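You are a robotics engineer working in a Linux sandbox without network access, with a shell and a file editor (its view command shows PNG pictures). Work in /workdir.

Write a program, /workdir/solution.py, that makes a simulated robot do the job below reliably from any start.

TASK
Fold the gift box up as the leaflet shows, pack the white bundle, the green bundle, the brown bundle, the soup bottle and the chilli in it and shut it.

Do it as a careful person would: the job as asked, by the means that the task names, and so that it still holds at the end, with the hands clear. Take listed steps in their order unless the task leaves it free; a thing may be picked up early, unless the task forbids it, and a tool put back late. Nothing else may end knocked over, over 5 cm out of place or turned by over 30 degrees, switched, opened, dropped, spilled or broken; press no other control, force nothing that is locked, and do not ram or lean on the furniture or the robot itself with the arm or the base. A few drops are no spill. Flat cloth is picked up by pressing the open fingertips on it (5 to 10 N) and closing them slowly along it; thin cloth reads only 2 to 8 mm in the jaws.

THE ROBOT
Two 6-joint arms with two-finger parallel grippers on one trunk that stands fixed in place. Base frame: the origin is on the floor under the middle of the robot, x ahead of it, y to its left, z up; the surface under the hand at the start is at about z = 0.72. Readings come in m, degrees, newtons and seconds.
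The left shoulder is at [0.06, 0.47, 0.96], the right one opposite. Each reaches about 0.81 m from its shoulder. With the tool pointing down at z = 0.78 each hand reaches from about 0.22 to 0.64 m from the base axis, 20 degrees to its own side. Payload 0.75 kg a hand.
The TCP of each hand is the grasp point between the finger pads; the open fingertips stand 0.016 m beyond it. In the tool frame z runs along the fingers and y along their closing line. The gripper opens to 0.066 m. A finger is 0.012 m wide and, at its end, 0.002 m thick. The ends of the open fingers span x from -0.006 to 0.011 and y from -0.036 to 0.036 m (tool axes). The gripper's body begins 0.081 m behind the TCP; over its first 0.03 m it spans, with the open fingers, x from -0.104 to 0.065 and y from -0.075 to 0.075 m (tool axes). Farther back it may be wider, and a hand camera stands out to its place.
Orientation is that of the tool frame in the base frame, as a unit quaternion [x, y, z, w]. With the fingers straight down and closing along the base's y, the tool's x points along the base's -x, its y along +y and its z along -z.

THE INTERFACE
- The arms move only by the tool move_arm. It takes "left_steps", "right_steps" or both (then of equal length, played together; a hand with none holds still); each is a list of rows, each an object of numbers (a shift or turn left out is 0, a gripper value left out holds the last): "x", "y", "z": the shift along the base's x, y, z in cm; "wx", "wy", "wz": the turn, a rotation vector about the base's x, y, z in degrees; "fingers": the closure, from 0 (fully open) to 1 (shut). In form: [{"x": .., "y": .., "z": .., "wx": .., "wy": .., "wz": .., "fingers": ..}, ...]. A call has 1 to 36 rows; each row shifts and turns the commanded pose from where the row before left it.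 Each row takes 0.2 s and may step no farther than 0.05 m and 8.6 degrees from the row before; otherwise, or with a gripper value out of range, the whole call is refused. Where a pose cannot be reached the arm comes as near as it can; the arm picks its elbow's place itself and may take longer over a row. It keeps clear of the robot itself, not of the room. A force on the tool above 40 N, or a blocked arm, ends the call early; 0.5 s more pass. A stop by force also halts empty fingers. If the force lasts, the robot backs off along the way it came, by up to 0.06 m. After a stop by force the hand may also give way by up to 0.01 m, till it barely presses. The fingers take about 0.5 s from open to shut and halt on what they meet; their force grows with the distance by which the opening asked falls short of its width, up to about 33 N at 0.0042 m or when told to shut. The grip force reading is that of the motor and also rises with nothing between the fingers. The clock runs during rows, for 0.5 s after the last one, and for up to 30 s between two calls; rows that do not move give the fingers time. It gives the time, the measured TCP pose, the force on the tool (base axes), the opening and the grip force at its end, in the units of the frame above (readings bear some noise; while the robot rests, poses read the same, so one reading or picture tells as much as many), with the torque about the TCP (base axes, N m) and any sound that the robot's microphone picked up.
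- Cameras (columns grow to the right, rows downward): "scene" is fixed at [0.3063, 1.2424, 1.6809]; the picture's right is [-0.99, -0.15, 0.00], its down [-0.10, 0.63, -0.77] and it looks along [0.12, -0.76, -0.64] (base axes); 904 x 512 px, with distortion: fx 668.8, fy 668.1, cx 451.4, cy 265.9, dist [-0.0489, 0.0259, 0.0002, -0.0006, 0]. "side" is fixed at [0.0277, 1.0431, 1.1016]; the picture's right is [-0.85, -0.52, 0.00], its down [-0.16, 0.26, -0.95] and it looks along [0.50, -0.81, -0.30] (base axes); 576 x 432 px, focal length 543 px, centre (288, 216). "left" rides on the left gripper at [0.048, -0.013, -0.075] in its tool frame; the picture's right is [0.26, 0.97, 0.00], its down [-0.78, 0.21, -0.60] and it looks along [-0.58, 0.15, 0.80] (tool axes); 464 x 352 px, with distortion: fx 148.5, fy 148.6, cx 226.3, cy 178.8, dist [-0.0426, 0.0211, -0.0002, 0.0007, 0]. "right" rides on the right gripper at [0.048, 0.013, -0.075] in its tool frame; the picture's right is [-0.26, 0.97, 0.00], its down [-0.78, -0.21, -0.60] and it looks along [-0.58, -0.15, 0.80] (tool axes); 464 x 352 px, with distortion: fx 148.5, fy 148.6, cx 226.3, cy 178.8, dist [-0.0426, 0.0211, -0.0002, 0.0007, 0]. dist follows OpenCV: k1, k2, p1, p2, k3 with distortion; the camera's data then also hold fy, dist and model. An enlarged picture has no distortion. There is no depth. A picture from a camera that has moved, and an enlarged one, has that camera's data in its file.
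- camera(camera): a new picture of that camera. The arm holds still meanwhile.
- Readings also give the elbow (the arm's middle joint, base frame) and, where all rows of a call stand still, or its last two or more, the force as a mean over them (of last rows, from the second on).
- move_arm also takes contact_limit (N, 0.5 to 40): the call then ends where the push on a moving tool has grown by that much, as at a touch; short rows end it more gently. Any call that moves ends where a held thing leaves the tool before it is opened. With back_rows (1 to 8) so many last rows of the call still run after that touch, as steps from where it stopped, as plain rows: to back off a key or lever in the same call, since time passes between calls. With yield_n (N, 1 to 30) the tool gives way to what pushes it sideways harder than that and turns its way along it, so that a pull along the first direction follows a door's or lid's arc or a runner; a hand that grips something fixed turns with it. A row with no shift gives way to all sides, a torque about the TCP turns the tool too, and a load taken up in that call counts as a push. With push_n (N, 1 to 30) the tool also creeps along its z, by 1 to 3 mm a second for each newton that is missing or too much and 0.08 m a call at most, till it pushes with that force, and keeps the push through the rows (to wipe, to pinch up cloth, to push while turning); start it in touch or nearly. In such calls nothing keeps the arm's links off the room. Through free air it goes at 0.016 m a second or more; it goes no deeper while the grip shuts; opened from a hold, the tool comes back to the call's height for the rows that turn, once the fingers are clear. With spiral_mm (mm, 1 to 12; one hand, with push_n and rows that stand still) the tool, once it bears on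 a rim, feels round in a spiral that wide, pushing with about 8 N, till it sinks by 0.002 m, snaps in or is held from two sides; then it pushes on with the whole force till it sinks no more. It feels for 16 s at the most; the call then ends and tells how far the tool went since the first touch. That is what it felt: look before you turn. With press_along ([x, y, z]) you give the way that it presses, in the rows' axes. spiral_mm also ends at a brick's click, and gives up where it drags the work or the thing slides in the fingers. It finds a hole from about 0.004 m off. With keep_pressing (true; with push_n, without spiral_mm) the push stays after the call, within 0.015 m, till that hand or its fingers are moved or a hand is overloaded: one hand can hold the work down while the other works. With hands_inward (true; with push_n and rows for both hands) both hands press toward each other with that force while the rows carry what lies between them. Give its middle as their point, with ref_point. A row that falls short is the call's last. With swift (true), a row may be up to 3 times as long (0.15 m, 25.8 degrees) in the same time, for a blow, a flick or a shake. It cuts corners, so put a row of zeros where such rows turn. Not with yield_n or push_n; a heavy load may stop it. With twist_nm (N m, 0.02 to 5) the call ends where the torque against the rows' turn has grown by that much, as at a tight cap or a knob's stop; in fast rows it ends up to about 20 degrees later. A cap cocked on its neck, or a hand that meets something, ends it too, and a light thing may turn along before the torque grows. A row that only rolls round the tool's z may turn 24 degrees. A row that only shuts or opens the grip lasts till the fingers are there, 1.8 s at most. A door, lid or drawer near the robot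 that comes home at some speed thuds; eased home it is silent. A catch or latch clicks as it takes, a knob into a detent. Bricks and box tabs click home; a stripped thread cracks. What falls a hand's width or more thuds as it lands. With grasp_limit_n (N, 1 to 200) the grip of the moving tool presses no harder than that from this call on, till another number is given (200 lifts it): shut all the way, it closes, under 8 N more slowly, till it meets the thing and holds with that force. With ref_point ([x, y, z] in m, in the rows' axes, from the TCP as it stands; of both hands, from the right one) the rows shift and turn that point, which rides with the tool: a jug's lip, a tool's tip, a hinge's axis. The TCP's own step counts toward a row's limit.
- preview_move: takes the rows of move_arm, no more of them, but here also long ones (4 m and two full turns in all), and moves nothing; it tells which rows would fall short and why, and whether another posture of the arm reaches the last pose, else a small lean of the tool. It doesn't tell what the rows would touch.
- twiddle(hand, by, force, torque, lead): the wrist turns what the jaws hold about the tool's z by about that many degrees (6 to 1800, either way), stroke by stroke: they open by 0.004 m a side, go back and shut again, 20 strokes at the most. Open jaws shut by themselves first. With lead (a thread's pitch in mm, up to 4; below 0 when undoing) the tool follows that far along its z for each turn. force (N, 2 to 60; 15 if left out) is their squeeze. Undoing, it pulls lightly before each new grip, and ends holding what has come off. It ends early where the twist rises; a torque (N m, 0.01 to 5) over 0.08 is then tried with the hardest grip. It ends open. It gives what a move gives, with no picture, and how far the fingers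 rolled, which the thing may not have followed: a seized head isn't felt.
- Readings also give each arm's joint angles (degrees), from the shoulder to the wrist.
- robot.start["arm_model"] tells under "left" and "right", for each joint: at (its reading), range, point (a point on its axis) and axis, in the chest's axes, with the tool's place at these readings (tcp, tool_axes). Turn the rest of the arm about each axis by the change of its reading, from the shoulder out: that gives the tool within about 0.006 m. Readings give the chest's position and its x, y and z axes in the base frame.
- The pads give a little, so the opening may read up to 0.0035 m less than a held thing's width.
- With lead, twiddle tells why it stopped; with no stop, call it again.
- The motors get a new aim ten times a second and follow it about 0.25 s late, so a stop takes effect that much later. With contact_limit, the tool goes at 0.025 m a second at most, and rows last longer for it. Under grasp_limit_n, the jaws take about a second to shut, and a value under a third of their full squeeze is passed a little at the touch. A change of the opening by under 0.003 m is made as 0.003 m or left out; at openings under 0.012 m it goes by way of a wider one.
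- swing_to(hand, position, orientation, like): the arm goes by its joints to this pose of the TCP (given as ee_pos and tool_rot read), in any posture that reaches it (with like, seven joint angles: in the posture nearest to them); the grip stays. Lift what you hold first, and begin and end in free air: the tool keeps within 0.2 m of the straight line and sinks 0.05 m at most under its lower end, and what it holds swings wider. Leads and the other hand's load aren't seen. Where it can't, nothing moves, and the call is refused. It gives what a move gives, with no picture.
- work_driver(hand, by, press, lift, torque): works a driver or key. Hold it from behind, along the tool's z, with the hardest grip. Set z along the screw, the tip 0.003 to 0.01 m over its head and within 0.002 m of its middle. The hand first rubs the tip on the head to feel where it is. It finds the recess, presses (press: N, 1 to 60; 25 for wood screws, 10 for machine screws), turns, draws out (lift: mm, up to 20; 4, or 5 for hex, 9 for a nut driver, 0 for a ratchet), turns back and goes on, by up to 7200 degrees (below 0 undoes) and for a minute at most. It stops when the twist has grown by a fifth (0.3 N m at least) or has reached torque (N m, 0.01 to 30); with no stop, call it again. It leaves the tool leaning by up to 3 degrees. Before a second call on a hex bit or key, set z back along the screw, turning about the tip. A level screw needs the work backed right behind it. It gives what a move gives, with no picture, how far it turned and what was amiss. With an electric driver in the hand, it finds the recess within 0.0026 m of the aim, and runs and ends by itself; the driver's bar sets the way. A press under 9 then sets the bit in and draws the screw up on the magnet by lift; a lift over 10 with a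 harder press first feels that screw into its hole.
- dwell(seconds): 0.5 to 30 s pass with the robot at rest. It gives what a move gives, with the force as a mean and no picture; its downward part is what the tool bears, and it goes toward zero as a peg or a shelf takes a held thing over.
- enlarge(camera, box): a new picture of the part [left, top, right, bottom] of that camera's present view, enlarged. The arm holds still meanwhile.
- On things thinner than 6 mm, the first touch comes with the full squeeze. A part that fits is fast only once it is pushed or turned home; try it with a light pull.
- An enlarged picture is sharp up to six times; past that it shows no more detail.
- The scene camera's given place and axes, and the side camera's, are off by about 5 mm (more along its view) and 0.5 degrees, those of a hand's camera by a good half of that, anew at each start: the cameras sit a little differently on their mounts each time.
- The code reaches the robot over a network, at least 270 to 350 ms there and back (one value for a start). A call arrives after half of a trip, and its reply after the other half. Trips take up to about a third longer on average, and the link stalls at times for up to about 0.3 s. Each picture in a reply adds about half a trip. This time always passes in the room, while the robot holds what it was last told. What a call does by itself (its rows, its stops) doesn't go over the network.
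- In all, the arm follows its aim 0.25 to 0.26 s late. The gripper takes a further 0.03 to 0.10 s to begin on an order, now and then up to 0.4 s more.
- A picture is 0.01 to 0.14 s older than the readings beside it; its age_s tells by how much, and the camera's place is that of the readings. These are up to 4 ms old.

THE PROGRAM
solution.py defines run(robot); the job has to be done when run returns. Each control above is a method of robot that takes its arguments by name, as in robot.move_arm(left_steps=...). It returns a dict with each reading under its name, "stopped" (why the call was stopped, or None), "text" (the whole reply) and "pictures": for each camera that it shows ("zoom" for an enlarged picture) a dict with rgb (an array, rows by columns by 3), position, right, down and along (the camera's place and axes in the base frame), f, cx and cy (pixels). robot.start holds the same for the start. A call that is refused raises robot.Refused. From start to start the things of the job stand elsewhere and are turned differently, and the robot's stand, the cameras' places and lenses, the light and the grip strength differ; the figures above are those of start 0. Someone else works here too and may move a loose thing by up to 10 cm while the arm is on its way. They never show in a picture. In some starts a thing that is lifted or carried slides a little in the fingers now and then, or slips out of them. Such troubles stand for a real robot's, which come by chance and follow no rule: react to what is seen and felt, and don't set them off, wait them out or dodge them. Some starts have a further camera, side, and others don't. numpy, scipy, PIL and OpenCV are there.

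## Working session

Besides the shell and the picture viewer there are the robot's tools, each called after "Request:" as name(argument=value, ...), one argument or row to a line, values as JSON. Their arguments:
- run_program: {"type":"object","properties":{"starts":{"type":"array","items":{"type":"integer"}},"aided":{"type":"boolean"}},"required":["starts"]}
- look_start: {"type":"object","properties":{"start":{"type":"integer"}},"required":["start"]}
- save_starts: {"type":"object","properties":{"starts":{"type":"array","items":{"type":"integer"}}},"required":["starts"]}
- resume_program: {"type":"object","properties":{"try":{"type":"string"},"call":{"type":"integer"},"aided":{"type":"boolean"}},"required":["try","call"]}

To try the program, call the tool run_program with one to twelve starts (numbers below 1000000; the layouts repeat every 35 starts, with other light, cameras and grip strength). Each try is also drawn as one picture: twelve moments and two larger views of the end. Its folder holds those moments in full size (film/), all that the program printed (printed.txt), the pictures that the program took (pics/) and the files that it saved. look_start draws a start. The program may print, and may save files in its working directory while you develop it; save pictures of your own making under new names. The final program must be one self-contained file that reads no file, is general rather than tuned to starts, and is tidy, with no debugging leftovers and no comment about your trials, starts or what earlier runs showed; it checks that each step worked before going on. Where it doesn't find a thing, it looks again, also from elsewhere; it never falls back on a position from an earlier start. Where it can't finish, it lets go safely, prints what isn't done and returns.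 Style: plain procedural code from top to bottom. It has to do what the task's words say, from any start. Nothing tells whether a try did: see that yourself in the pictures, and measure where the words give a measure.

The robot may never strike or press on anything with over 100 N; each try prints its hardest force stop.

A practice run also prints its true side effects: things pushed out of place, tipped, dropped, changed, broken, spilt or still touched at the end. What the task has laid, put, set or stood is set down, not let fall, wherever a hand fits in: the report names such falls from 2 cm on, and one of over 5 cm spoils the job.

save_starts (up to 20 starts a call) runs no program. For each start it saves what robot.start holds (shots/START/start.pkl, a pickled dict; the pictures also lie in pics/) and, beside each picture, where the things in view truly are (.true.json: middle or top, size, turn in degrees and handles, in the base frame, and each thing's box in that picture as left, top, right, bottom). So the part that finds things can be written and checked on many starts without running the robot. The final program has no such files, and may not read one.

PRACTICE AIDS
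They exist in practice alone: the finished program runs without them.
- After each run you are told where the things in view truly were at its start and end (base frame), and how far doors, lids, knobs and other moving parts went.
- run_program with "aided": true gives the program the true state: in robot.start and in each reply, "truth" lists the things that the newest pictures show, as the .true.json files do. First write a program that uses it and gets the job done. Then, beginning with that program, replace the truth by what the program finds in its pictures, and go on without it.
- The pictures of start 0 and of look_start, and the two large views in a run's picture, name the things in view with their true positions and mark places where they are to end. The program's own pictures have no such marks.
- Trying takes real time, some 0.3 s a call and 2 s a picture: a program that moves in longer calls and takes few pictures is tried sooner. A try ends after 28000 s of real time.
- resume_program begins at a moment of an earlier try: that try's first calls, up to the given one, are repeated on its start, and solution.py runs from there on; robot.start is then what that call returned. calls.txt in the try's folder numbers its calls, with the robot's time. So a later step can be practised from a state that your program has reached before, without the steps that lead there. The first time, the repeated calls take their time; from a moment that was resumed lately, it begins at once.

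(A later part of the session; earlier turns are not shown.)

View /workdir/tmp/ends087.png

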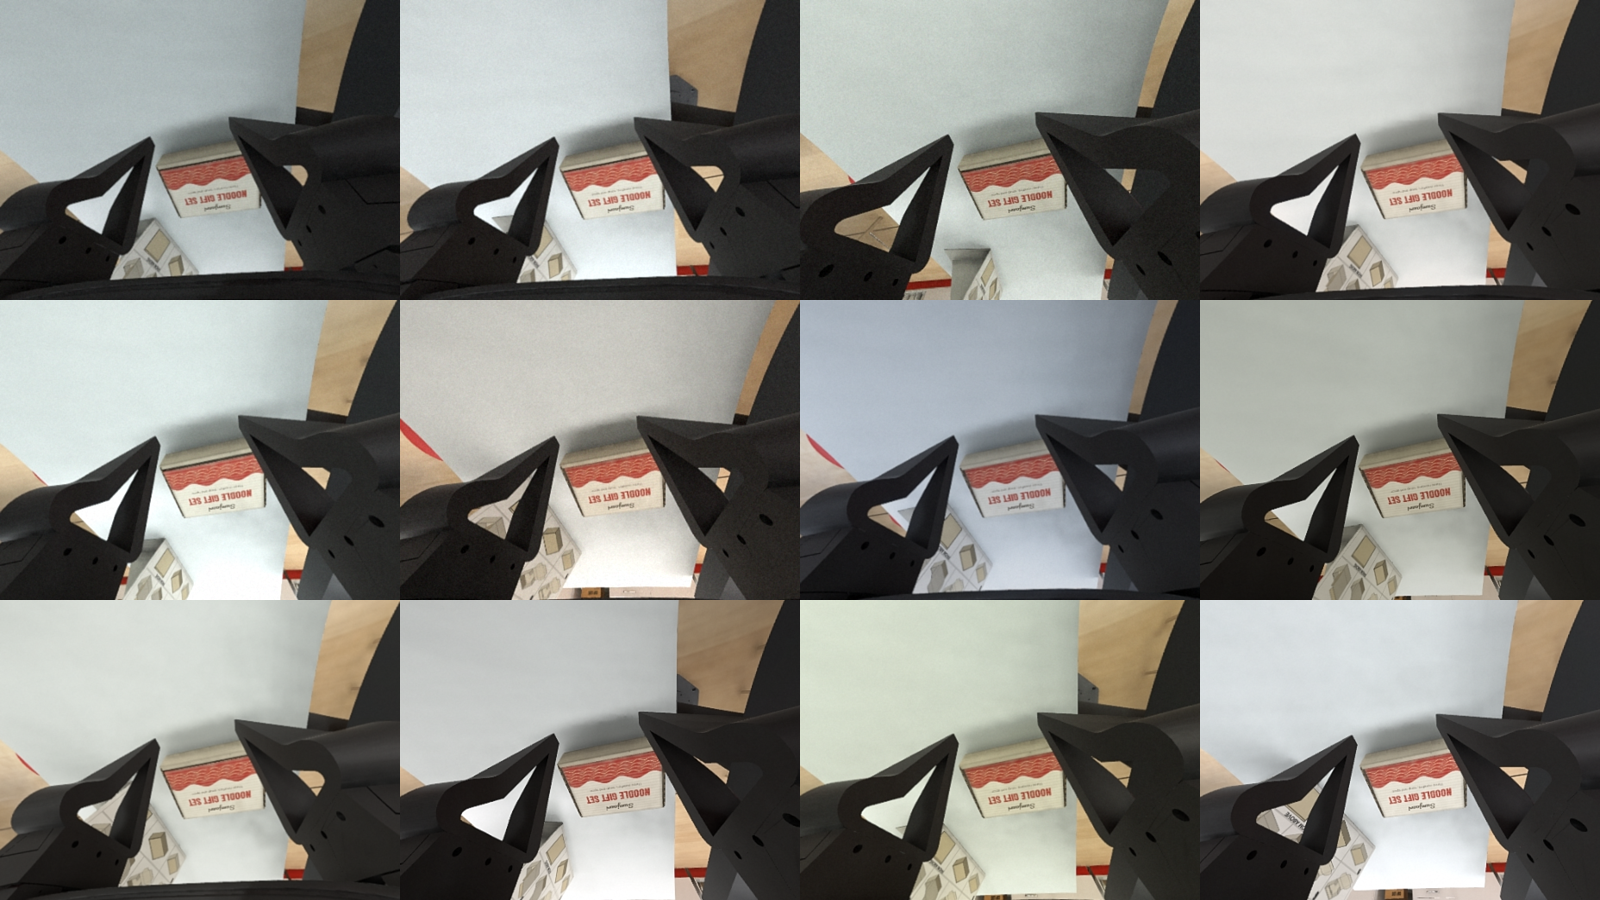

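View /workdir/tmp/leaf.png

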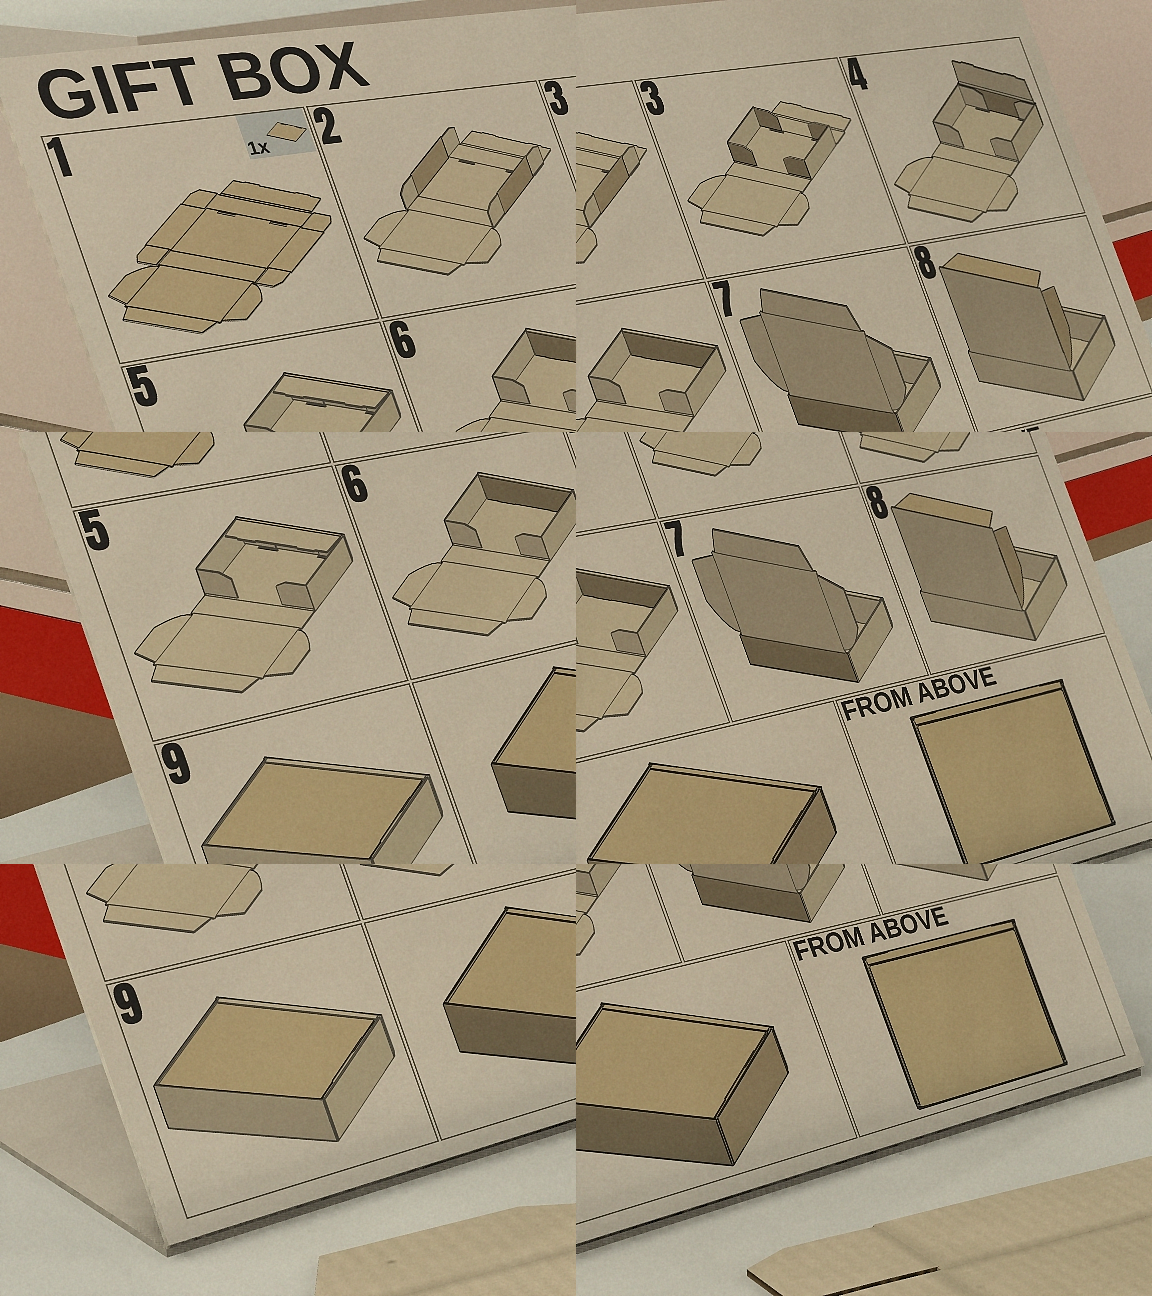

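Request:
run_program(
  starts=[701,1088,1649,2036,2703,3265,4212,5299,6596,7787,9119,10530],
)

```text
start 701: the program ran to its end; ended at 1862 s after 785 calls; force stops 0; side effects: none; picture: runs/089_start701/film.png
truly, at the start (base frame, m): gift box middle [0.391, 0.119, 0.721], turned 34.0 degrees; white bundle middle [0.344, -0.133, 0.73], turned -35.0 degrees; gift box inside top [0.39, 0.12, 0.723], turned 34.0 degrees; green bundle middle [0.52, -0.347, 0.73], turned 162.0 degrees; brown bundle middle [0.357, -0.35, 0.73], turned -126.0 degrees; soup bottle middle [0.595, -0.113, 0.732], turned -170.0 degrees; chilli middle [0.611, -0.191, 0.733], turned -2.0 degrees; gift box left side middle [0.285, 0.047, 0.721], turned to 0.0 degrees (shut 90.0, open 0.0); gift box left front ear middle [0.346, -0.042, 0.721], turned to -0.0 degrees (shut 90.0, open 0.0); gift box front wall middle [0.452, 0.03, 0.721], turned to -0.0 degrees (shut 90.0, open 0.0); gift box wall top middle [0.469, 0.005, 0.721], turned to -0.0 degrees (shut 90.0, open 0.0); gift box left back ear middle [0.225, 0.135, 0.721], turned to 0.0 degrees (shut 90.0, open 0.0); gift box back wall middle [0.33, 0.208, 0.721], turned to -0.0 degrees (shut 90.0, open 0.0); gift box inner wall middle [0.486, -0.019, 0.721], turned to -0.0 degrees (shut 90.0, open 0.0); gift box right side middle [0.497, 0.191, 0.721], turned to 0.0 degrees (shut 90.0, open 0.0); gift box right front ear middle [0.557, 0.102, 0.721], turned to -0.0 degrees (shut 90.0, open 0.0)
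truly, at the end (base frame, m): gift box middle [0.404, -0.06, 0.721], turned -1.0 degrees; white bundle middle [0.402, -0.108, 0.733], turned 0.0 degrees; gift box inside top [0.404, -0.059, 0.723], turned -1.0 degrees; green bundle middle [0.402, -0.079, 0.733], turned 178.0 degrees; brown bundle middle [0.403, -0.048, 0.733], turned -2.0 degrees; soup bottle middle [0.437, -0.012, 0.735], turned 179.0 degrees; chilli middle [0.353, -0.006, 0.736], turned 146.0 degrees; gift box wall top middle [0.402, -0.139, 0.775], turned to 90.5 degrees (shut 90.0, open 0.0); gift box front wall middle [0.402, -0.142, 0.748], turned to 89.5 degrees (shut 90.0, open 0.0); gift box left front ear middle [0.33, -0.137, 0.748], turned to 89.6 degrees (shut 90.0, open 0.0); gift box inner wall middle [0.402, -0.135, 0.748], turned to 88.8 degrees (shut 90.0, open 0.0); gift box lid flap middle [0.402, -0.131, 0.749], turned to 86.1 degrees (shut 90.0, open 0.0); gift box right front ear middle [0.475, -0.141, 0.748], turned to 89.6 degrees (shut 90.0, open 0.0); gift box lid middle [0.404, -0.053, 0.773], turned to 93.7 degrees (shut 90.0, open 0.0); gift box left side middle [0.302, -0.058, 0.748], turned to 89.5 degrees (shut 90.0, open 0.0); gift box left lid wing middle [0.308, -0.054, 0.752], turned to 92.2 degrees (shut 90.0, open 0.0)
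truly, parts that move: gift box left side turns from 90 (shut) to 0 (open) degrees: 0 at the start, 0 to 154.3 on the way, 89.5 at the end; gift box left front ear turns from 90 (shut) to 0 (open) degrees: -0 at the start, -57.3 to 156.8 on the way, 89.6 at the end; gift box front wall turns from 90 (shut) to 0 (open) degrees: -0 at the start, -0.1 to 90.5 on the way, 89.5 at the end; gift box wall top turns from 90 (shut) to 0 (open) degrees: -0 at the start, -0.1 to 97.9 on the way, 90.5 at the end; gift box left back ear turns from 90 (shut) to 0 (open) degrees: 0 at the start, -57.2 to 156.8 on the way, 89.5 at the end; gift box back wall turns from 90 (shut) to 0 (open) degrees: -0 at the start, -0.4 to 90.5 on the way, 87.7 at the end; gift box inner wall turns from 90 (shut) to 0 (open) degrees: -0 at the start, -0 to 110.3 on the way, 88.8 at the end; gift box right side turns from 90 (shut) to 0 (open) degrees: 0 at the start, 0 to 160.4 on the way, 89.5 at the end
The box is folded, packed and shut.

start 1088: the program ran to its end; ended at 1881 s after 790 calls; force stops 0; side effects: none; picture: runs/089_start1088/film.png
truly, at the start (base frame, m): gift box middle [0.444, 0.152, 0.721], turned 18.0 degrees; white bundle middle [0.369, -0.107, 0.73], turned 6.0 degrees; gift box inside top [0.444, 0.153, 0.723], turned 18.0 degrees; green bundle middle [0.426, -0.221, 0.73], turned 30.0 degrees; brown bundle middle [0.512, -0.363, 0.73], turned 178.0 degrees; soup bottle middle [0.59, -0.063, 0.732], turned -156.0 degrees; chilli middle [0.703, -0.207, 0.733], turned 43.0 degrees; gift box left side middle [0.322, 0.113, 0.721], turned to 0.0 degrees (shut 90.0, open 0.0); gift box left front ear middle [0.354, 0.011, 0.721], turned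 to -0.0 degrees (shut 90.0, open 0.0); gift box left back ear middle [0.29, 0.216, 0.721], turned to 0.0 degrees (shut 90.0, open 0.0); gift box front wall middle [0.477, 0.049, 0.721], turned to -0.0 degrees (shut 90.0, open 0.0); gift box inner wall middle [0.495, -0.008, 0.721], turned to -0.0 degrees (shut 90.0, open 0.0); gift box wall top middle [0.486, 0.02, 0.721], turned to -0.0 degrees (shut 90.0, open 0.0); gift box back wall middle [0.411, 0.255, 0.721], turned to -0.0 degrees (shut 90.0, open 0.0); gift box left lid wing middle [0.267, 0.321, 0.721], turned to 0.0 degrees (shut 90.0, open 0.0); gift box lid middle [0.38, 0.353, 0.721], turned to 0.0 degrees (shut 90.0, open 0.0)
truly, at the end (base frame, m): gift box middle [0.396, -0.059, 0.721], turned 1.0 degrees; white bundle middle [0.398, -0.104, 0.733], turned -179.0 degrees; gift box inside top [0.396, -0.057, 0.723], turned 1.0 degrees; green bundle middle [0.397, -0.079, 0.733], turned -179.0 degrees; brown bundle middle [0.396, -0.049, 0.733], turned -180.0 degrees; soup bottle middle [0.424, -0.01, 0.735], turned 0.0 degrees; chilli middle [0.343, -0.008, 0.736], turned 11.0 degrees; gift box wall top middle [0.397, -0.137, 0.775], turned to 85.5 degrees (shut 90.0, open 0.0); gift box front wall middle [0.397, -0.141, 0.748], turned to 89.5 degrees (shut 90.0, open 0.0); gift box left front ear middle [0.324, -0.138, 0.748], turned to 89.6 degrees (shut 90.0, open 0.0); gift box inner wall middle [0.397, -0.134, 0.749], turned to 93.7 degrees (shut 90.0, open 0.0); gift box lid flap middle [0.397, -0.13, 0.746], turned to 88.1 degrees (shut 90.0, open 0.0); gift box right front ear middle [0.469, -0.136, 0.748], turned to 89.6 degrees (shut 90.0, open 0.0); gift box lid middle [0.396, -0.054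, 0.771], turned to 92.2 degrees (shut 90.0, open 0.0); gift box left lid wing middle [0.3, -0.058, 0.751], turned to 93.1 degrees (shut 90.0, open 0.0); gift box left side middle [0.294, -0.06, 0.748], turned to 89.5 degrees (shut 90.0, open 0.0)
truly, parts that move: gift box left side turns from 90 (shut) to 0 (open) degrees: 0 at the start, 0 to 158 on the way, 89.5 at the end; gift box left front ear turns from 90 (shut) to 0 (open) degrees: -0 at the start, -69.3 to 155 on the way, 89.6 at the end; gift box left back ear turns from 90 (shut) to 0 (open) degrees: 0 at the start, -69.3 to 155 on the way, 89.8 at the end; gift box front wall turns from 90 (shut) to 0 (open) degrees: -0 at the start, -0.1 to 90.5 on the way, 89.5 at the end; gift box inner wall turns from 90 (shut) to 0 (open) degrees: -0 at the start, -0 to 110 on the way, 93.7 at the end; gift box wall top turns from 90 (shut) to 0 (open) degrees: -0 at the start, -0.2 to 97.4 on the way, 85.5 at the end; gift box back wall turns from 90 (shut) to 0 (open) degrees: -0 at the start, -1.1 to 90.5 on the way, 90.3 at the end; gift box left lid wing turns from 90 (shut) to 0 (open) degrees: 0 at the start, 0 to 172 on the way, 93.1 at the end
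The box is folded, packed and shut.

start 1649: the program ran to its end; ended at 1793 s after 775 calls; force stops 0; side effects: none; picture: runs/089_start1649/film.png
truly, at the start (base frame, m): gift box middle [0.382, 0.235, 0.721], turned 6.0 degrees; white bundle middle [0.452, -0.033, 0.73], turned -3.0 degrees; gift box inside top [0.382, 0.236, 0.723], turned 6.0 degrees; green bundle middle [0.329, -0.1, 0.73], turned 1.0 degrees; brown bundle middle [0.402, -0.261, 0.73], turned 103.0 degrees; soup bottle middle [0.558, -0.122, 0.732], turned 160.0 degrees; chilli middle [0.477, -0.279, 0.733], turned -151.0 degrees; gift box wall top middle [0.397, 0.097, 0.721], turned to -0.0 degrees (shut 90.0, open 0.0); gift box front wall middle [0.394, 0.127, 0.721], turned to -0.0 degrees (shut 90.0, open 0.0); gift box left front ear middle [0.267, 0.113, 0.721], turned to -0.0 degrees (shut 90.0, open 0.0); gift box inner wall middle [0.401, 0.068, 0.721], turned to -0.0 degrees (shut 90.0, open 0.0); gift box left side middle [0.255, 0.22, 0.721], turned to 0.0 degrees (shut 90.0, open 0.0); gift box right front ear middle [0.521, 0.142, 0.721], turned to -0.0 degrees (shut 90.0, open 0.0); gift box right side middle [0.509, 0.249, 0.721], turned to 0.0 degrees (shut 90.0, open 0.0); gift box back wall middle [0.37, 0.342, 0.721], turned to -0.0 degrees (shut 90.0, open 0.0); gift box left back ear middle [0.243, 0.327, 0.721], turned to 0.0 degrees (shut 90.0, open 0.0)
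truly, at the end (base frame, m): gift box middle [0.395, -0.059, 0.721], turned 0.0 degrees; white bundle middle [0.395, -0.103, 0.733], turned 0.0 degrees; gift box inside top [0.395, -0.057, 0.723], turned 0.0 degrees; green bundle middle [0.396, -0.076, 0.733], turned -179.0 degrees; brown bundle middle [0.395, -0.046, 0.733], turned -179.0 degrees; soup bottle middle [0.421, -0.009, 0.735], turned -2.0 degrees; chilli middle [0.34, -0.003, 0.736], turned 90.0 degrees; gift box wall top middle [0.395, -0.137, 0.775], turned to 84.2 degrees (shut 90.0, open 0.0); gift box front wall middle [0.395, -0.141, 0.748], turned to 89.5 degrees (shut 90.0, open 0.0); gift box left front ear middle [0.323, -0.138, 0.748], turned to 89.6 degrees (shut 90.0, open 0.0); gift box inner wall middle [0.395, -0.133, 0.749], turned to 94.9 degrees (shut 90.0, open 0.0); gift box lid flap middle [0.395, -0.129, 0.75], turned to 86.6 degrees (shut 90.0, open 0.0); gift box right front ear middle [0.468, -0.137, 0.748], turned to 89.6 degrees (shut 90.0, open 0.0); gift box lid middle [0.395, -0.052, 0.773], turned to 93.2 degrees (shut 90.0, open 0.0); gift box left lid wing middle [0.299, -0.055, 0.753], turned to 93.4 degrees (shut 90.0, open 0.0); gift box left side middle [0.293, -0.059, 0.748], turned to 89.6 degrees (shut 90.0, open 0.0)
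truly, parts that move: gift box wall top turns from 90 (shut) to 0 (open) degrees: -0 at the start, -0.9 to 97.9 on the way, 84.2 at the end; gift box front wall turns from 90 (shut) to 0 (open) degrees: -0 at the start, -0.1 to 90.5 on the way, 89.5 at the end; gift box left front ear turns from 90 (shut) to 0 (open) degrees: -0 at the start, -62.1 to 154.2 on the way, 89.6 at the end; gift box inner wall turns from 90 (shut) to 0 (open) degrees: -0 at the start, -0 to 109.1 on the way, 94.9 at the end; gift box left side turns from 90 (shut) to 0 (open) degrees: 0 at the start, 0 to 155.8 on the way, 89.6 at the end; gift box right front ear turns from 90 (shut) to 0 (open) degrees: -0 at the start, -77.5 to 154.7 on the way, 89.6 at the end; gift box right side turns from 90 (shut) to 0 (open) degrees: 0 at the start, 0 to 160.6 on the way, 89.6 at the end; gift box back wall turns from 90 (shut) to 0 (open) degrees: -0 at the start, -0.3 to 90.5 on the way, 87.7 at the end
The box is folded, packed and shut.

start 2036: the program ran to its end; ended at 1775 s after 749 calls; force stops 0; side effects: none; picture: runs/089_start2036/film.png
truly, at the start (base frame, m): gift box middle [0.362, 0.225, 0.721], turned 11.0 degrees; white bundle middle [0.358, -0.005, 0.73], turned -174.0 degrees; gift box inside top [0.362, 0.227, 0.723], turned 11.0 degrees; green bundle middle [0.661, -0.142, 0.73], turned -67.0 degrees; brown bundle middle [0.318, -0.183, 0.73], turned 136.0 degrees; soup bottle middle [0.479, -0.271, 0.732], turned -27.0 degrees; chilli middle [0.432, -0.08, 0.733], turned 82.0 degrees; gift box front wall middle [0.382, 0.119, 0.721], turned to -0.0 degrees (shut 90.0, open 0.0); gift box wall top middle [0.387, 0.089, 0.721], turned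 to -0.0 degrees (shut 90.0, open 0.0); gift box inner wall middle [0.393, 0.06, 0.721], turned to -0.0 degrees (shut 90.0, open 0.0); gift box right front ear middle [0.507, 0.143, 0.721], turned to -0.0 degrees (shut 90.0, open 0.0); gift box right side middle [0.488, 0.248, 0.721], turned to 0.0 degrees (shut 90.0, open 0.0); gift box left front ear middle [0.256, 0.096, 0.721], turned to -0.0 degrees (shut 90.0, open 0.0); gift box left side middle [0.236, 0.202, 0.721], turned to 0.0 degrees (shut 90.0, open 0.0); gift box back wall middle [0.342, 0.331, 0.721], turned to -0.0 degrees (shut 90.0, open 0.0); gift box right back ear middle [0.468, 0.354, 0.721], turned to 0.0 degrees (shut 90.0, open 0.0)
truly, at the end (base frame, m): gift box middle [0.395, -0.066, 0.721], turned 2.0 degrees; white bundle middle [0.399, -0.115, 0.734], turned 2.0 degrees; gift box inside top [0.395, -0.065, 0.723], turned 2.0 degrees; green bundle middle [0.396, -0.081, 0.733], turned 2.0 degrees; brown bundle middle [0.394, -0.053, 0.733], turned -179.0 degrees; soup bottle middle [0.42, -0.016, 0.735], turned 1.0 degrees; chilli middle [0.34, -0.016, 0.736], turned -34.0 degrees; gift box wall top middle [0.398, -0.145, 0.775], turned to 89.3 degrees (shut 90.0, open 0.0); gift box left front ear middle [0.326, -0.147, 0.748], turned to 89.6 degrees (shut 90.0, open 0.0); gift box front wall middle [0.398, -0.148, 0.748], turned to 89.5 degrees (shut 90.0, open 0.0); gift box inner wall middle [0.398, -0.141, 0.749], turned to 89.9 degrees (shut 90.0, open 0.0); gift box lid flap middle [0.398, -0.137, 0.747], turned to 87.7 degrees (shut 90.0, open 0.0); gift box right front ear middle [0.47, -0.142, 0.748], turned to 89.6 degrees (shut 90.0, open 0.0); gift box lid middle [0.395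, -0.061, 0.772], turned to 92.5 degrees (shut 90.0, open 0.0); gift box left lid wing middle [0.299, -0.067, 0.751], turned to 92.8 degrees (shut 90.0, open 0.0); gift box left side middle [0.293, -0.07, 0.748], turned to 89.6 degrees (shut 90.0, open 0.0)
truly, parts that move: gift box front wall turns from 90 (shut) to 0 (open) degrees: -0 at the start, -0.1 to 90.5 on the way, 89.5 at the end; gift box wall top turns from 90 (shut) to 0 (open) degrees: -0 at the start, -0.1 to 97.8 on the way, 89.3 at the end; gift box inner wall turns from 90 (shut) to 0 (open) degrees: -0 at the start, -0 to 109.7 on the way, 89.9 at the end; gift box right front ear turns from 90 (shut) to 0 (open) degrees: -0 at the start, -77 to 156.2 on the way, 89.6 at the end; gift box right side turns from 90 (shut) to 0 (open) degrees: 0 at the start, 0 to 160.5 on the way, 89.5 at the end; gift box left front ear turns from 90 (shut) to 0 (open) degrees: -0 at the start, -58.8 to 156.6 on the way, 89.6 at the end; gift box left side turns from 90 (shut) to 0 (open) degrees: 0 at the start, 0 to 154.8 on the way, 89.6 at the end; gift box back wall turns from 90 (shut) to 0 (open) degrees: -0 at the start, -0.6 to 90.5 on the way, 89.7 at the end
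The box is folded, packed and shut.

start 2703: the program ran to its end; ended at 1909 s after 817 calls; force stops 0; side effects: none; picture: runs/089_start2703/film.png
truly, at the start (base frame, m): gift box middle [0.403, 0.135, 0.721], turned -14.0 degrees; white bundle middle [0.651, -0.158, 0.73], turned 1.0 degrees; gift box inside top [0.403, 0.137, 0.723], turned -14.0 degrees; green bundle middle [0.363, -0.097, 0.73], turned 5.0 degrees; brown bundle middle [0.292, -0.243, 0.73], turned -85.0 degrees; soup bottle middle [0.568, -0.072, 0.732], turned 10.0 degrees; chilli middle [0.394, -0.284, 0.733], turned -145.0 degrees; gift box front wall middle [0.376, 0.03, 0.721], turned to -0.0 degrees (shut 90.0, open 0.0); gift box left front ear middle [0.252, 0.062, 0.721], turned to -0.0 degrees (shut 90.0, open 0.0); gift box wall top middle [0.369, 0.001, 0.721], turned to -0.0 degrees (shut 90.0, open 0.0); gift box left side middle [0.278, 0.166, 0.721], turned to 0.0 degrees (shut 90.0, open 0.0); gift box inner wall middle [0.362, -0.027, 0.721], turned to -0.0 degrees (shut 90.0, open 0.0); gift box back wall middle [0.429, 0.24, 0.721], turned to -0.0 degrees (shut 90.0, open 0.0); gift box left back ear middle [0.305, 0.27, 0.721], turned to 0.0 degrees (shut 90.0, open 0.0); gift box right front ear middle [0.501, 0.0, 0.721], turned to -0.0 degrees (shut 90.0, open 0.0); gift box right side middle [0.527, 0.104, 0.721], turned to 0.0 degrees (shut 90.0, open 0.0)
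truly, at the end (base frame, m): gift box middle [0.403, -0.057, 0.721], turned -3.0 degrees; white bundle middle [0.4, -0.108, 0.733], turned 176.0 degrees; gift box inside top [0.403, -0.056, 0.723], turned -3.0 degrees; green bundle middle [0.401, -0.076, 0.733], turned 177.0 degrees; brown bundle middle [0.406, -0.047, 0.733], turned -3.0 degrees; soup bottle middle [0.432, -0.01, 0.735], turned -3.0 degrees; chilli middle [0.354, -0.004, 0.736], turned -89.0 degrees; gift box wall top middle [0.399, -0.136, 0.775], turned to 85.8 degrees (shut 90.0, open 0.0); gift box front wall middle [0.398, -0.139, 0.748], turned to 89.5 degrees (shut 90.0, open 0.0); gift box inner wall middle [0.399, -0.132, 0.749], turned to 93.4 degrees (shut 90.0, open 0.0); gift box lid flap middle [0.399, -0.128, 0.753], turned to 87.6 degrees (shut 90.0, open 0.0); gift box left front ear middle [0.326, -0.132, 0.748], turned to 89.6 degrees (shut 90.0, open 0.0); gift box right front ear middle [0.471, -0.14, 0.748], turned to 89.6 degrees (shut 90.0, open 0.0); gift box lid middle [0.403, -0.05, 0.775], turned to 92.1 degrees (shut 90.0, open 0.0); gift box left lid wing middle [0.307, -0.048, 0.755], turned to 92.3 degrees (shut 90.0, open 0.0); gift box left side middle [0.301, -0.052, 0.748], turned to 89.5 degrees (shut 90.0, open 0.0)
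truly, parts that move: gift box front wall turns from 90 (shut) to 0 (open) degrees: -0 at the start, -0.1 to 90.5 on the way, 89.5 at the end; gift box left front ear turns from 90 (shut) to 0 (open) degrees: -0 at the start, -69.5 to 154.6 on the way, 89.6 at the end; gift box wall top turns from 90 (shut) to 0 (open) degrees: -0 at the start, -0.3 to 97.8 on the way, 85.8 at the end; gift box left side turns from 90 (shut) to 0 (open) degrees: 0 at the start, 0 to 158.1 on the way, 89.5 at the end; gift box inner wall turns from 90 (shut) to 0 (open) degrees: -0 at the start, -0 to 109.5 on the way, 93.4 at the end; gift box back wall turns from 90 (shut) to 0 (open) degrees: -0 at the start, -0.7 to 90.5 on the way, 87.6 at the end; gift box left back ear turns from 90 (shut) to 0 (open) degrees: 0 at the start, -69.5 to 156.8 on the way, 89.5 at the end; gift box right front ear turns from 90 (shut) to 0 (open) degrees: -0 at the start, -77.8 to 154.2 on the way, 89.6 at the end
The box is folded, packed and shut.

start 3265: the program ran to its end; ended at 1426 s after 599 calls; force stops 0; side effects: gift box front is still touched; gift box inner is still touched; picture: runs/089_start3265/film.png
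truly, at the start (base frame, m): gift box middle [0.427, 0.309, 0.721], turned 25.0 degrees; white bundle middle [0.28, -0.221, 0.73], turned 15.0 degrees; gift box inside top [0.426, 0.31, 0.723], turned 25.0 degrees; green bundle middle [0.405, 0.035, 0.73], turned 3.0 degrees; brown bundle middle [0.552, 0.058, 0.73], turned -78.0 degrees; soup bottle middle [0.384, -0.113, 0.732], turned -160.0 degrees; chilli middle [0.536, -0.145, 0.733], turned 108.0 degrees; gift box left side middle [0.311, 0.254, 0.721], turned to 0.0 degrees (shut 90.0, open 0.0); gift box left front ear middle [0.357, 0.157, 0.721], turned to -0.0 degrees (shut 90.0, open 0.0); gift box front wall middle [0.473, 0.211, 0.721], turned to -0.0 degrees (shut 90.0, open 0.0); gift box wall top middle [0.486, 0.184, 0.721], turned to -0.0 degrees (shut 90.0, open 0.0); gift box inner wall middle [0.498, 0.157, 0.721], turned to -0.0 degrees (shut 90.0, open 0.0); gift box left back ear middle [0.265, 0.351, 0.721], turned to 0.0 degrees (shut 90.0, open 0.0); gift box back wall middle [0.381, 0.406, 0.721], turned to -0.0 degrees (shut 90.0, open 0.0); gift box right side middle [0.543, 0.363, 0.721], turned to 0.0 degrees (shut 90.0, open 0.0); gift box right front ear middle [0.588, 0.266, 0.721], turned to -0.0 degrees (shut 90.0, open 0.0)
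truly, at the end (base frame, m): gift box middle [0.389, -0.026, 0.722], turned 0.0 degrees; white bundle middle [0.316, -0.555, 0.73], turned 90.0 degrees; gift box inside top [0.389, -0.025, 0.723], turned 0.0 degrees; green bundle middle [0.493, -0.555, 0.73], turned 90.0 degrees; brown bundle middle [0.373, -0.431, 0.73], turned -45.0 degrees; soup bottle middle [0.374, -0.55, 0.732], turned -90.0 degrees; chilli middle [0.433, -0.552, 0.733], turned -162.0 degrees; gift box right front ear middle [0.46, -0.105, 0.748], turned to 89.6 degrees (shut 90.0, open 0.0); gift box inner wall middle [0.388, -0.102, 0.75], turned to 101.3 degrees (shut 90.0, open 0.0); gift box front wall middle [0.388, -0.108, 0.748], turned to 89.7 degrees (shut 90.0, open 0.0); gift box wall top middle [0.388, -0.105, 0.775], turned to 79.1 degrees (shut 90.0, open 0.0); gift box right side middle [0.49, -0.027, 0.748], turned to 90.0 degrees (shut 90.0, open 0.0); gift box left front ear middle [0.316, -0.104, 0.748], turned to 89.6 degrees (shut 90.0, open 0.0); gift box left side middle [0.287, -0.025, 0.748], turned to 90.0 degrees (shut 90.0, open 0.0); gift box right back ear middle [0.462, 0.055, 0.748], turned to 82.6 degrees (shut 90.0, open 0.0); gift box back wall middle [0.389, 0.082, 0.722], turned to -0.0 degrees (shut 90.0, open 0.0)
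truly, parts that move: gift box left side turns from 90 (shut) to 0 (open) degrees: 0 at the start, 0 to 158.3 on the way, 90 at the end; gift box left front ear turns from 90 (shut) to 0 (open) degrees: -0 at the start, -70.2 to 152.1 on the way, 89.6 at the end; gift box front wall turns from 90 (shut) to 0 (open) degrees: -0 at the start, -0.1 to 90.5 on the way, 89.7 at the end; gift box wall top turns from 90 (shut) to 0 (open) degrees: -0 at the start, -0 to 97.1 on the way, 79.1 at the end; gift box inner wall turns from 90 (shut) to 0 (open) degrees: -0 at the start, -0 to 110.1 on the way, 101.3 at the end; gift box left back ear turns from 90 (shut) to 0 (open) degrees: 0 at the start, -70.1 to 156.3 on the way, 83.5 at the end; gift box back wall turns from 90 (shut) to 0 (open) degrees: -0 at the start, -1.1 to 1 on the way, -0 at the end; gift box right side turns from 90 (shut) to 0 (open) degrees: 0 at the start, 0 to 160.6 on the way, 90 at the end
Trouble: the left arm was stopped on its way.
The left hand could not be taken away: the left arm was stopped on its way.
The right hand could not be taken away: the right arm was stopped on its way.
Trouble: the left arm was stopped on its way.
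The left hand could not be taken away: the left arm was stopped on its way.
The right hand could not be taken away: the right arm was stopped on its way.
Trouble: the left arm was stopped on its way.
The left hand could not be taken away: the left arm was stopped on its way.
The right hand could not be taken away: the right arm was stopped on its way.
Not done: fold front wall, raise wings and flap, raise lid, pack things, shut lid

start 4212: the program ran to its end; ended at 1872 s after 786 calls; force stops 0; side effects: none; picture: runs/089_start4212/film.png
truly, at the start (base frame, m): gift box middle [0.347, 0.157, 0.721], turned 0.0 degrees; white bundle middle [0.444, -0.057, 0.73], turned -170.0 degrees; gift box inside top [0.347, 0.159, 0.723], turned 0.0 degrees; green bundle middle [0.339, -0.143, 0.73], turned -20.0 degrees; brown bundle middle [0.516, -0.283, 0.73], turned 161.0 degrees; soup bottle middle [0.634, -0.091, 0.732], turned 38.0 degrees; chilli middle [0.518, -0.149, 0.733], turned -58.0 degrees; gift box right side middle [0.475, 0.157, 0.721], turned to 0.0 degrees (shut 90.0, open 0.0); gift box back wall middle [0.347, 0.265, 0.721], turned to -0.0 degrees (shut 90.0, open 0.0); gift box front wall middle [0.346, 0.049, 0.721], turned to -0.0 degrees (shut 90.0, open 0.0); gift box right back ear middle [0.475, 0.264, 0.721], turned to 0.0 degrees (shut 90.0, open 0.0); gift box right front ear middle [0.474, 0.049, 0.721], turned to -0.0 degrees (shut 90.0, open 0.0); gift box wall top middle [0.346, 0.019, 0.721], turned to -0.0 degrees (shut 90.0, open 0.0); gift box left side middle [0.219, 0.158, 0.721], turned to 0.0 degrees (shut 90.0, open 0.0); gift box inner wall middle [0.346, -0.01, 0.721], turned to -0.0 degrees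 (shut 90.0, open 0.0); gift box left back ear middle [0.219, 0.265, 0.721], turned to 0.0 degrees (shut 90.0, open 0.0)
truly, at the end (base frame, m): gift box middle [0.401, -0.067, 0.721], turned -3.0 degrees; white bundle middle [0.4, -0.113, 0.733], turned -3.0 degrees; gift box inside top [0.401, -0.065, 0.723], turned -3.0 degrees; green bundle middle [0.399, -0.084, 0.733], turned -4.0 degrees; brown bundle middle [0.404, -0.055, 0.733], turned 176.0 degrees; soup bottle middle [0.433, -0.019, 0.735], turned 178.0 degrees; chilli middle [0.353, -0.016, 0.736], turned 2.0 degrees; gift box wall top middle [0.397, -0.145, 0.775], turned to 85.9 degrees (shut 90.0, open 0.0); gift box front wall middle [0.397, -0.149, 0.748], turned to 89.5 degrees (shut 90.0, open 0.0); gift box inner wall middle [0.397, -0.142, 0.749], turned to 93.4 degrees (shut 90.0, open 0.0); gift box left front ear middle [0.324, -0.142, 0.748], turned to 89.6 degrees (shut 90.0, open 0.0); gift box lid flap middle [0.397, -0.138, 0.747], turned to 86.8 degrees (shut 90.0, open 0.0); gift box right front ear middle [0.469, -0.149, 0.748], turned to 89.6 degrees (shut 90.0, open 0.0); gift box lid middle [0.401, -0.061, 0.772], turned to 93.2 degrees (shut 90.0, open 0.0); gift box left lid wing middle [0.305, -0.059, 0.751], turned to 92.2 degrees (shut 90.0, open 0.0); gift box left side middle [0.299, -0.062, 0.748], turned to 89.5 degrees (shut 90.0, open 0.0)
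truly, parts that move: gift box right side turns from 90 (shut) to 0 (open) degrees: 0 at the start, 0 to 160.6 on the way, 89.5 at the end; gift box back wall turns from 90 (shut) to 0 (open) degrees: -0 at the start, -0.8 to 90.5 on the way, 88.9 at the end; gift box front wall turns from 90 (shut) to 0 (open) degrees: -0 at the start, -0.1 to 90.5 on the way, 89.5 at the end; gift box right back ear turns from 90 (shut) to 0 (open) degrees: 0 at the start, -77.4 to 153.7 on the way, 89.5 at the end; gift box right front ear turns from 90 (shut) to 0 (open) degrees: -0 at the start, -77.5 to 154.4 on the way, 89.6 at the end; gift box wall top turns from 90 (shut) to 0 (open) degrees: -0 at the start, -0.1 to 97.4 on the way, 85.9 at the end; gift box left side turns from 90 (shut) to 0 (open) degrees: 0 at the start, 0 to 154.4 on the way, 89.5 at the end; gift box inner wall turns from 90 (shut) to 0 (open) degrees: -0 at the start, -0 to 109.4 on the way, 93.4 at the end
The box is folded, packed and shut.

start 5299: the program ran to its end; ended at 1839 s after 783 calls; force stops 0; side effects: none; picture: runs/089_start5299/film.png
truly, at the start (base frame, m): gift box middle [0.36, 0.316, 0.721], turned 21.0 degrees; white bundle middle [0.363, 0.026, 0.73], turned -13.0 degrees; gift box inside top [0.359, 0.318, 0.723], turned 21.0 degrees; green bundle middle [0.319, -0.107, 0.73], turned -16.0 degrees; brown bundle middle [0.432, -0.242, 0.73], turned 18.0 degrees; soup bottle middle [0.512, -0.068, 0.732], turned 67.0 degrees; chilli middle [0.581, -0.08, 0.733], turned -174.0 degrees; gift box front wall middle [0.399, 0.215, 0.721], turned to -0.0 degrees (shut 90.0, open 0.0); gift box wall top middle [0.41, 0.187, 0.721], turned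 to -0.0 degrees (shut 90.0, open 0.0); gift box inner wall middle [0.42, 0.16, 0.721], turned to -0.0 degrees (shut 90.0, open 0.0); gift box right front ear middle [0.518, 0.262, 0.721], turned to -0.0 degrees (shut 90.0, open 0.0); gift box left front ear middle [0.279, 0.17, 0.721], turned to -0.0 degrees (shut 90.0, open 0.0); gift box right side middle [0.48, 0.362, 0.721], turned to 0.0 degrees (shut 90.0, open 0.0); gift box left side middle [0.24, 0.27, 0.721], turned to 0.0 degrees (shut 90.0, open 0.0); gift box back wall middle [0.321, 0.417, 0.721], turned to -0.0 degrees (shut 90.0, open 0.0); gift box right back ear middle [0.441, 0.462, 0.721], turned to 0.0 degrees (shut 90.0, open 0.0)
truly, at the end (base frame, m): gift box middle [0.398, -0.056, 0.721], turned 2.0 degrees; white bundle middle [0.398, -0.103, 0.733], turned 2.0 degrees; gift box inside top [0.398, -0.054, 0.723], turned 2.0 degrees; green bundle middle [0.399, -0.074, 0.733], turned 4.0 degrees; brown bundle middle [0.393, -0.042, 0.733], turned -178.0 degrees; soup bottle middle [0.421, -0.005, 0.735], turned -178.0 degrees; chilli middle [0.343, -0.003, 0.736], turned 126.0 degrees; gift box wall top middle [0.4, -0.134, 0.775], turned to 88.6 degrees (shut 90.0, open 0.0); gift box front wall middle [0.4, -0.138, 0.748], turned to 89.5 degrees (shut 90.0, open 0.0); gift box left front ear middle [0.328, -0.137, 0.748], turned to 89.6 degrees (shut 90.0, open 0.0); gift box lid flap middle [0.4, -0.126, 0.755], turned to 88.2 degrees (shut 90.0, open 0.0); gift box inner wall middle [0.4, -0.131, 0.749], turned to 90.6 degrees (shut 90.0, open 0.0); gift box right front ear middle [0.473, -0.132, 0.748], turned to 89.6 degrees (shut 90.0, open 0.0); gift box lid middle [0.397, -0.049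, 0.776], turned to 91.4 degrees (shut 90.0, open 0.0); gift box left lid wing middle [0.302, -0.055, 0.755], turned to 92.8 degrees (shut 90.0, open 0.0); gift box left side middle [0.296, -0.059, 0.748], turned to 89.5 degrees (shut 90.0, open 0.0)
truly, parts that move: gift box front wall turns from 90 (shut) to 0 (open) degrees: -0 at the start, -0.1 to 90.5 on the way, 89.5 at the end; gift box wall top turns from 90 (shut) to 0 (open) degrees: -0 at the start, -0.1 to 97.7 on the way, 88.6 at the end; gift box inner wall turns from 90 (shut) to 0 (open) degrees: -0 at the start, -0 to 110.8 on the way, 90.6 at the end; gift box right front ear turns from 90 (shut) to 0 (open) degrees: -0 at the start, -77.4 to 154.9 on the way, 89.6 at the end; gift box left front ear turns from 90 (shut) to 0 (open) degrees: -0 at the start, -69.1 to 155.1 on the way, 89.6 at the end; gift box right side turns from 90 (shut) to 0 (open) degrees: 0 at the start, 0 to 160.6 on the way, 89.4 at the end; gift box left side turns from 90 (shut) to 0 (open) degrees: 0 at the start, 0 to 158 on the way, 89.5 at the end; gift box back wall turns from 90 (shut) to 0 (open) degrees: -0 at the start, -0.4 to 90.5 on the way, 87.6 at the end
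The box is folded, packed and shut.

start 6596: the program ran to its end; ended at 1916 s after 802 calls; force stops 0; side effects: none; picture: runs/089_start6596/film.png
truly, at the start (base frame, m): gift box middle [0.383, 0.34, 0.721], turned 12.0 degrees; white bundle middle [0.361, 0.064, 0.73], turned 19.0 degrees; gift box inside top [0.382, 0.341, 0.723], turned 12.0 degrees; green bundle middle [0.329, -0.133, 0.73], turned -118.0 degrees; brown bundle middle [0.502, -0.109, 0.73], turned -118.0 degrees; soup bottle middle [0.514, 0.054, 0.732], turned 25.0 degrees; chilli middle [0.556, 0.129, 0.733], turned 54.0 degrees; gift box back wall middle [0.361, 0.446, 0.721], turned to -0.0 degrees (shut 90.0, open 0.0); gift box left side middle [0.257, 0.314, 0.721], turned to 0.0 degrees (shut 90.0, open 0.0); gift box front wall middle [0.405, 0.234, 0.721], turned to -0.0 degrees (shut 90.0, open 0.0); gift box right side middle [0.508, 0.366, 0.721], turned to 0.0 degrees (shut 90.0, open 0.0); gift box left back ear middle [0.236, 0.419, 0.721], turned to 0.0 degrees (shut 90.0, open 0.0); gift box wall top middle [0.411, 0.204, 0.721], turned to -0.0 degrees (shut 90.0, open 0.0); gift box right back ear middle [0.486, 0.471, 0.721], turned to 0.0 degrees (shut 90.0, open 0.0); gift box left front ear middle [0.279, 0.208, 0.721], turned to -0.0 degrees (shut 90.0, open 0.0); gift box inner wall middle [0.417, 0.176, 0.721], turned to -0.0 degrees (shut 90.0, open 0.0)
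truly, at the end (base frame, m): gift box middle [0.397, -0.063, 0.721], turned -1.0 degrees; white bundle middle [0.396, -0.114, 0.733], turned -179.0 degrees; gift box inside top [0.397, -0.061, 0.723], turned -1.0 degrees; green bundle middle [0.394, -0.083, 0.733], turned -1.0 degrees; brown bundle middle [0.397, -0.053, 0.733], turned -3.0 degrees; soup bottle middle [0.426, -0.016, 0.735], turned -2.0 degrees; chilli middle [0.345, -0.01, 0.736], turned 35.0 degrees; gift box wall top middle [0.395, -0.142, 0.775], turned to 84.6 degrees (shut 90.0, open 0.0); gift box front wall middle [0.394, -0.145, 0.748], turned to 89.5 degrees (shut 90.0, open 0.0); gift box lid flap middle [0.395, -0.133, 0.756], turned to 88.5 degrees (shut 90.0, open 0.0); gift box inner wall middle [0.395, -0.138, 0.749], turned to 94.6 degrees (shut 90.0, open 0.0); gift box left front ear middle [0.322, -0.14, 0.748], turned to 89.6 degrees (shut 90.0, open 0.0); gift box right front ear middle [0.467, -0.143, 0.748], turned to 89.6 degrees (shut 90.0, open 0.0); gift box lid middle [0.397, -0.056, 0.776], turned to 91.0 degrees (shut 90.0, open 0.0); gift box left lid wing middle [0.3, -0.057, 0.756], turned to 92.2 degrees (shut 90.0, open 0.0); gift box left side middle [0.295, -0.06, 0.748], turned to 89.5 degrees (shut 90.0, open 0.0)
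truly, parts that move: gift box back wall turns from 90 (shut) to 0 (open) degrees: -0 at the start, -0.9 to 90.5 on the way, 87.5 at the end; gift box left side turns from 90 (shut) to 0 (open) degrees: 0 at the start, 0 to 154.1 on the way, 89.5 at the end; gift box front wall turns from 90 (shut) to 0 (open) degrees: -0 at the start, -0.1 to 90.5 on the way, 89.5 at the end; gift box right side turns from 90 (shut) to 0 (open) degrees: 0 at the start, 0 to 160.7 on the way, 89.4 at the end; gift box left back ear turns from 90 (shut) to 0 (open) degrees: 0 at the start, -56.4 to 155.5 on the way, 89.4 at the end; gift box wall top turns from 90 (shut) to 0 (open) degrees: -0 at the start, -0.3 to 96.9 on the way, 84.6 at the end; gift box right back ear turns from 90 (shut) to 0 (open) degrees: 0 at the start, -77.6 to 154.3 on the way, 89.4 at the end; gift box left front ear turns from 90 (shut) to 0 (open) degrees: -0 at the start, -56.4 to 154.6 on the way, 89.6 at the end
The box is folded, packed and shut.

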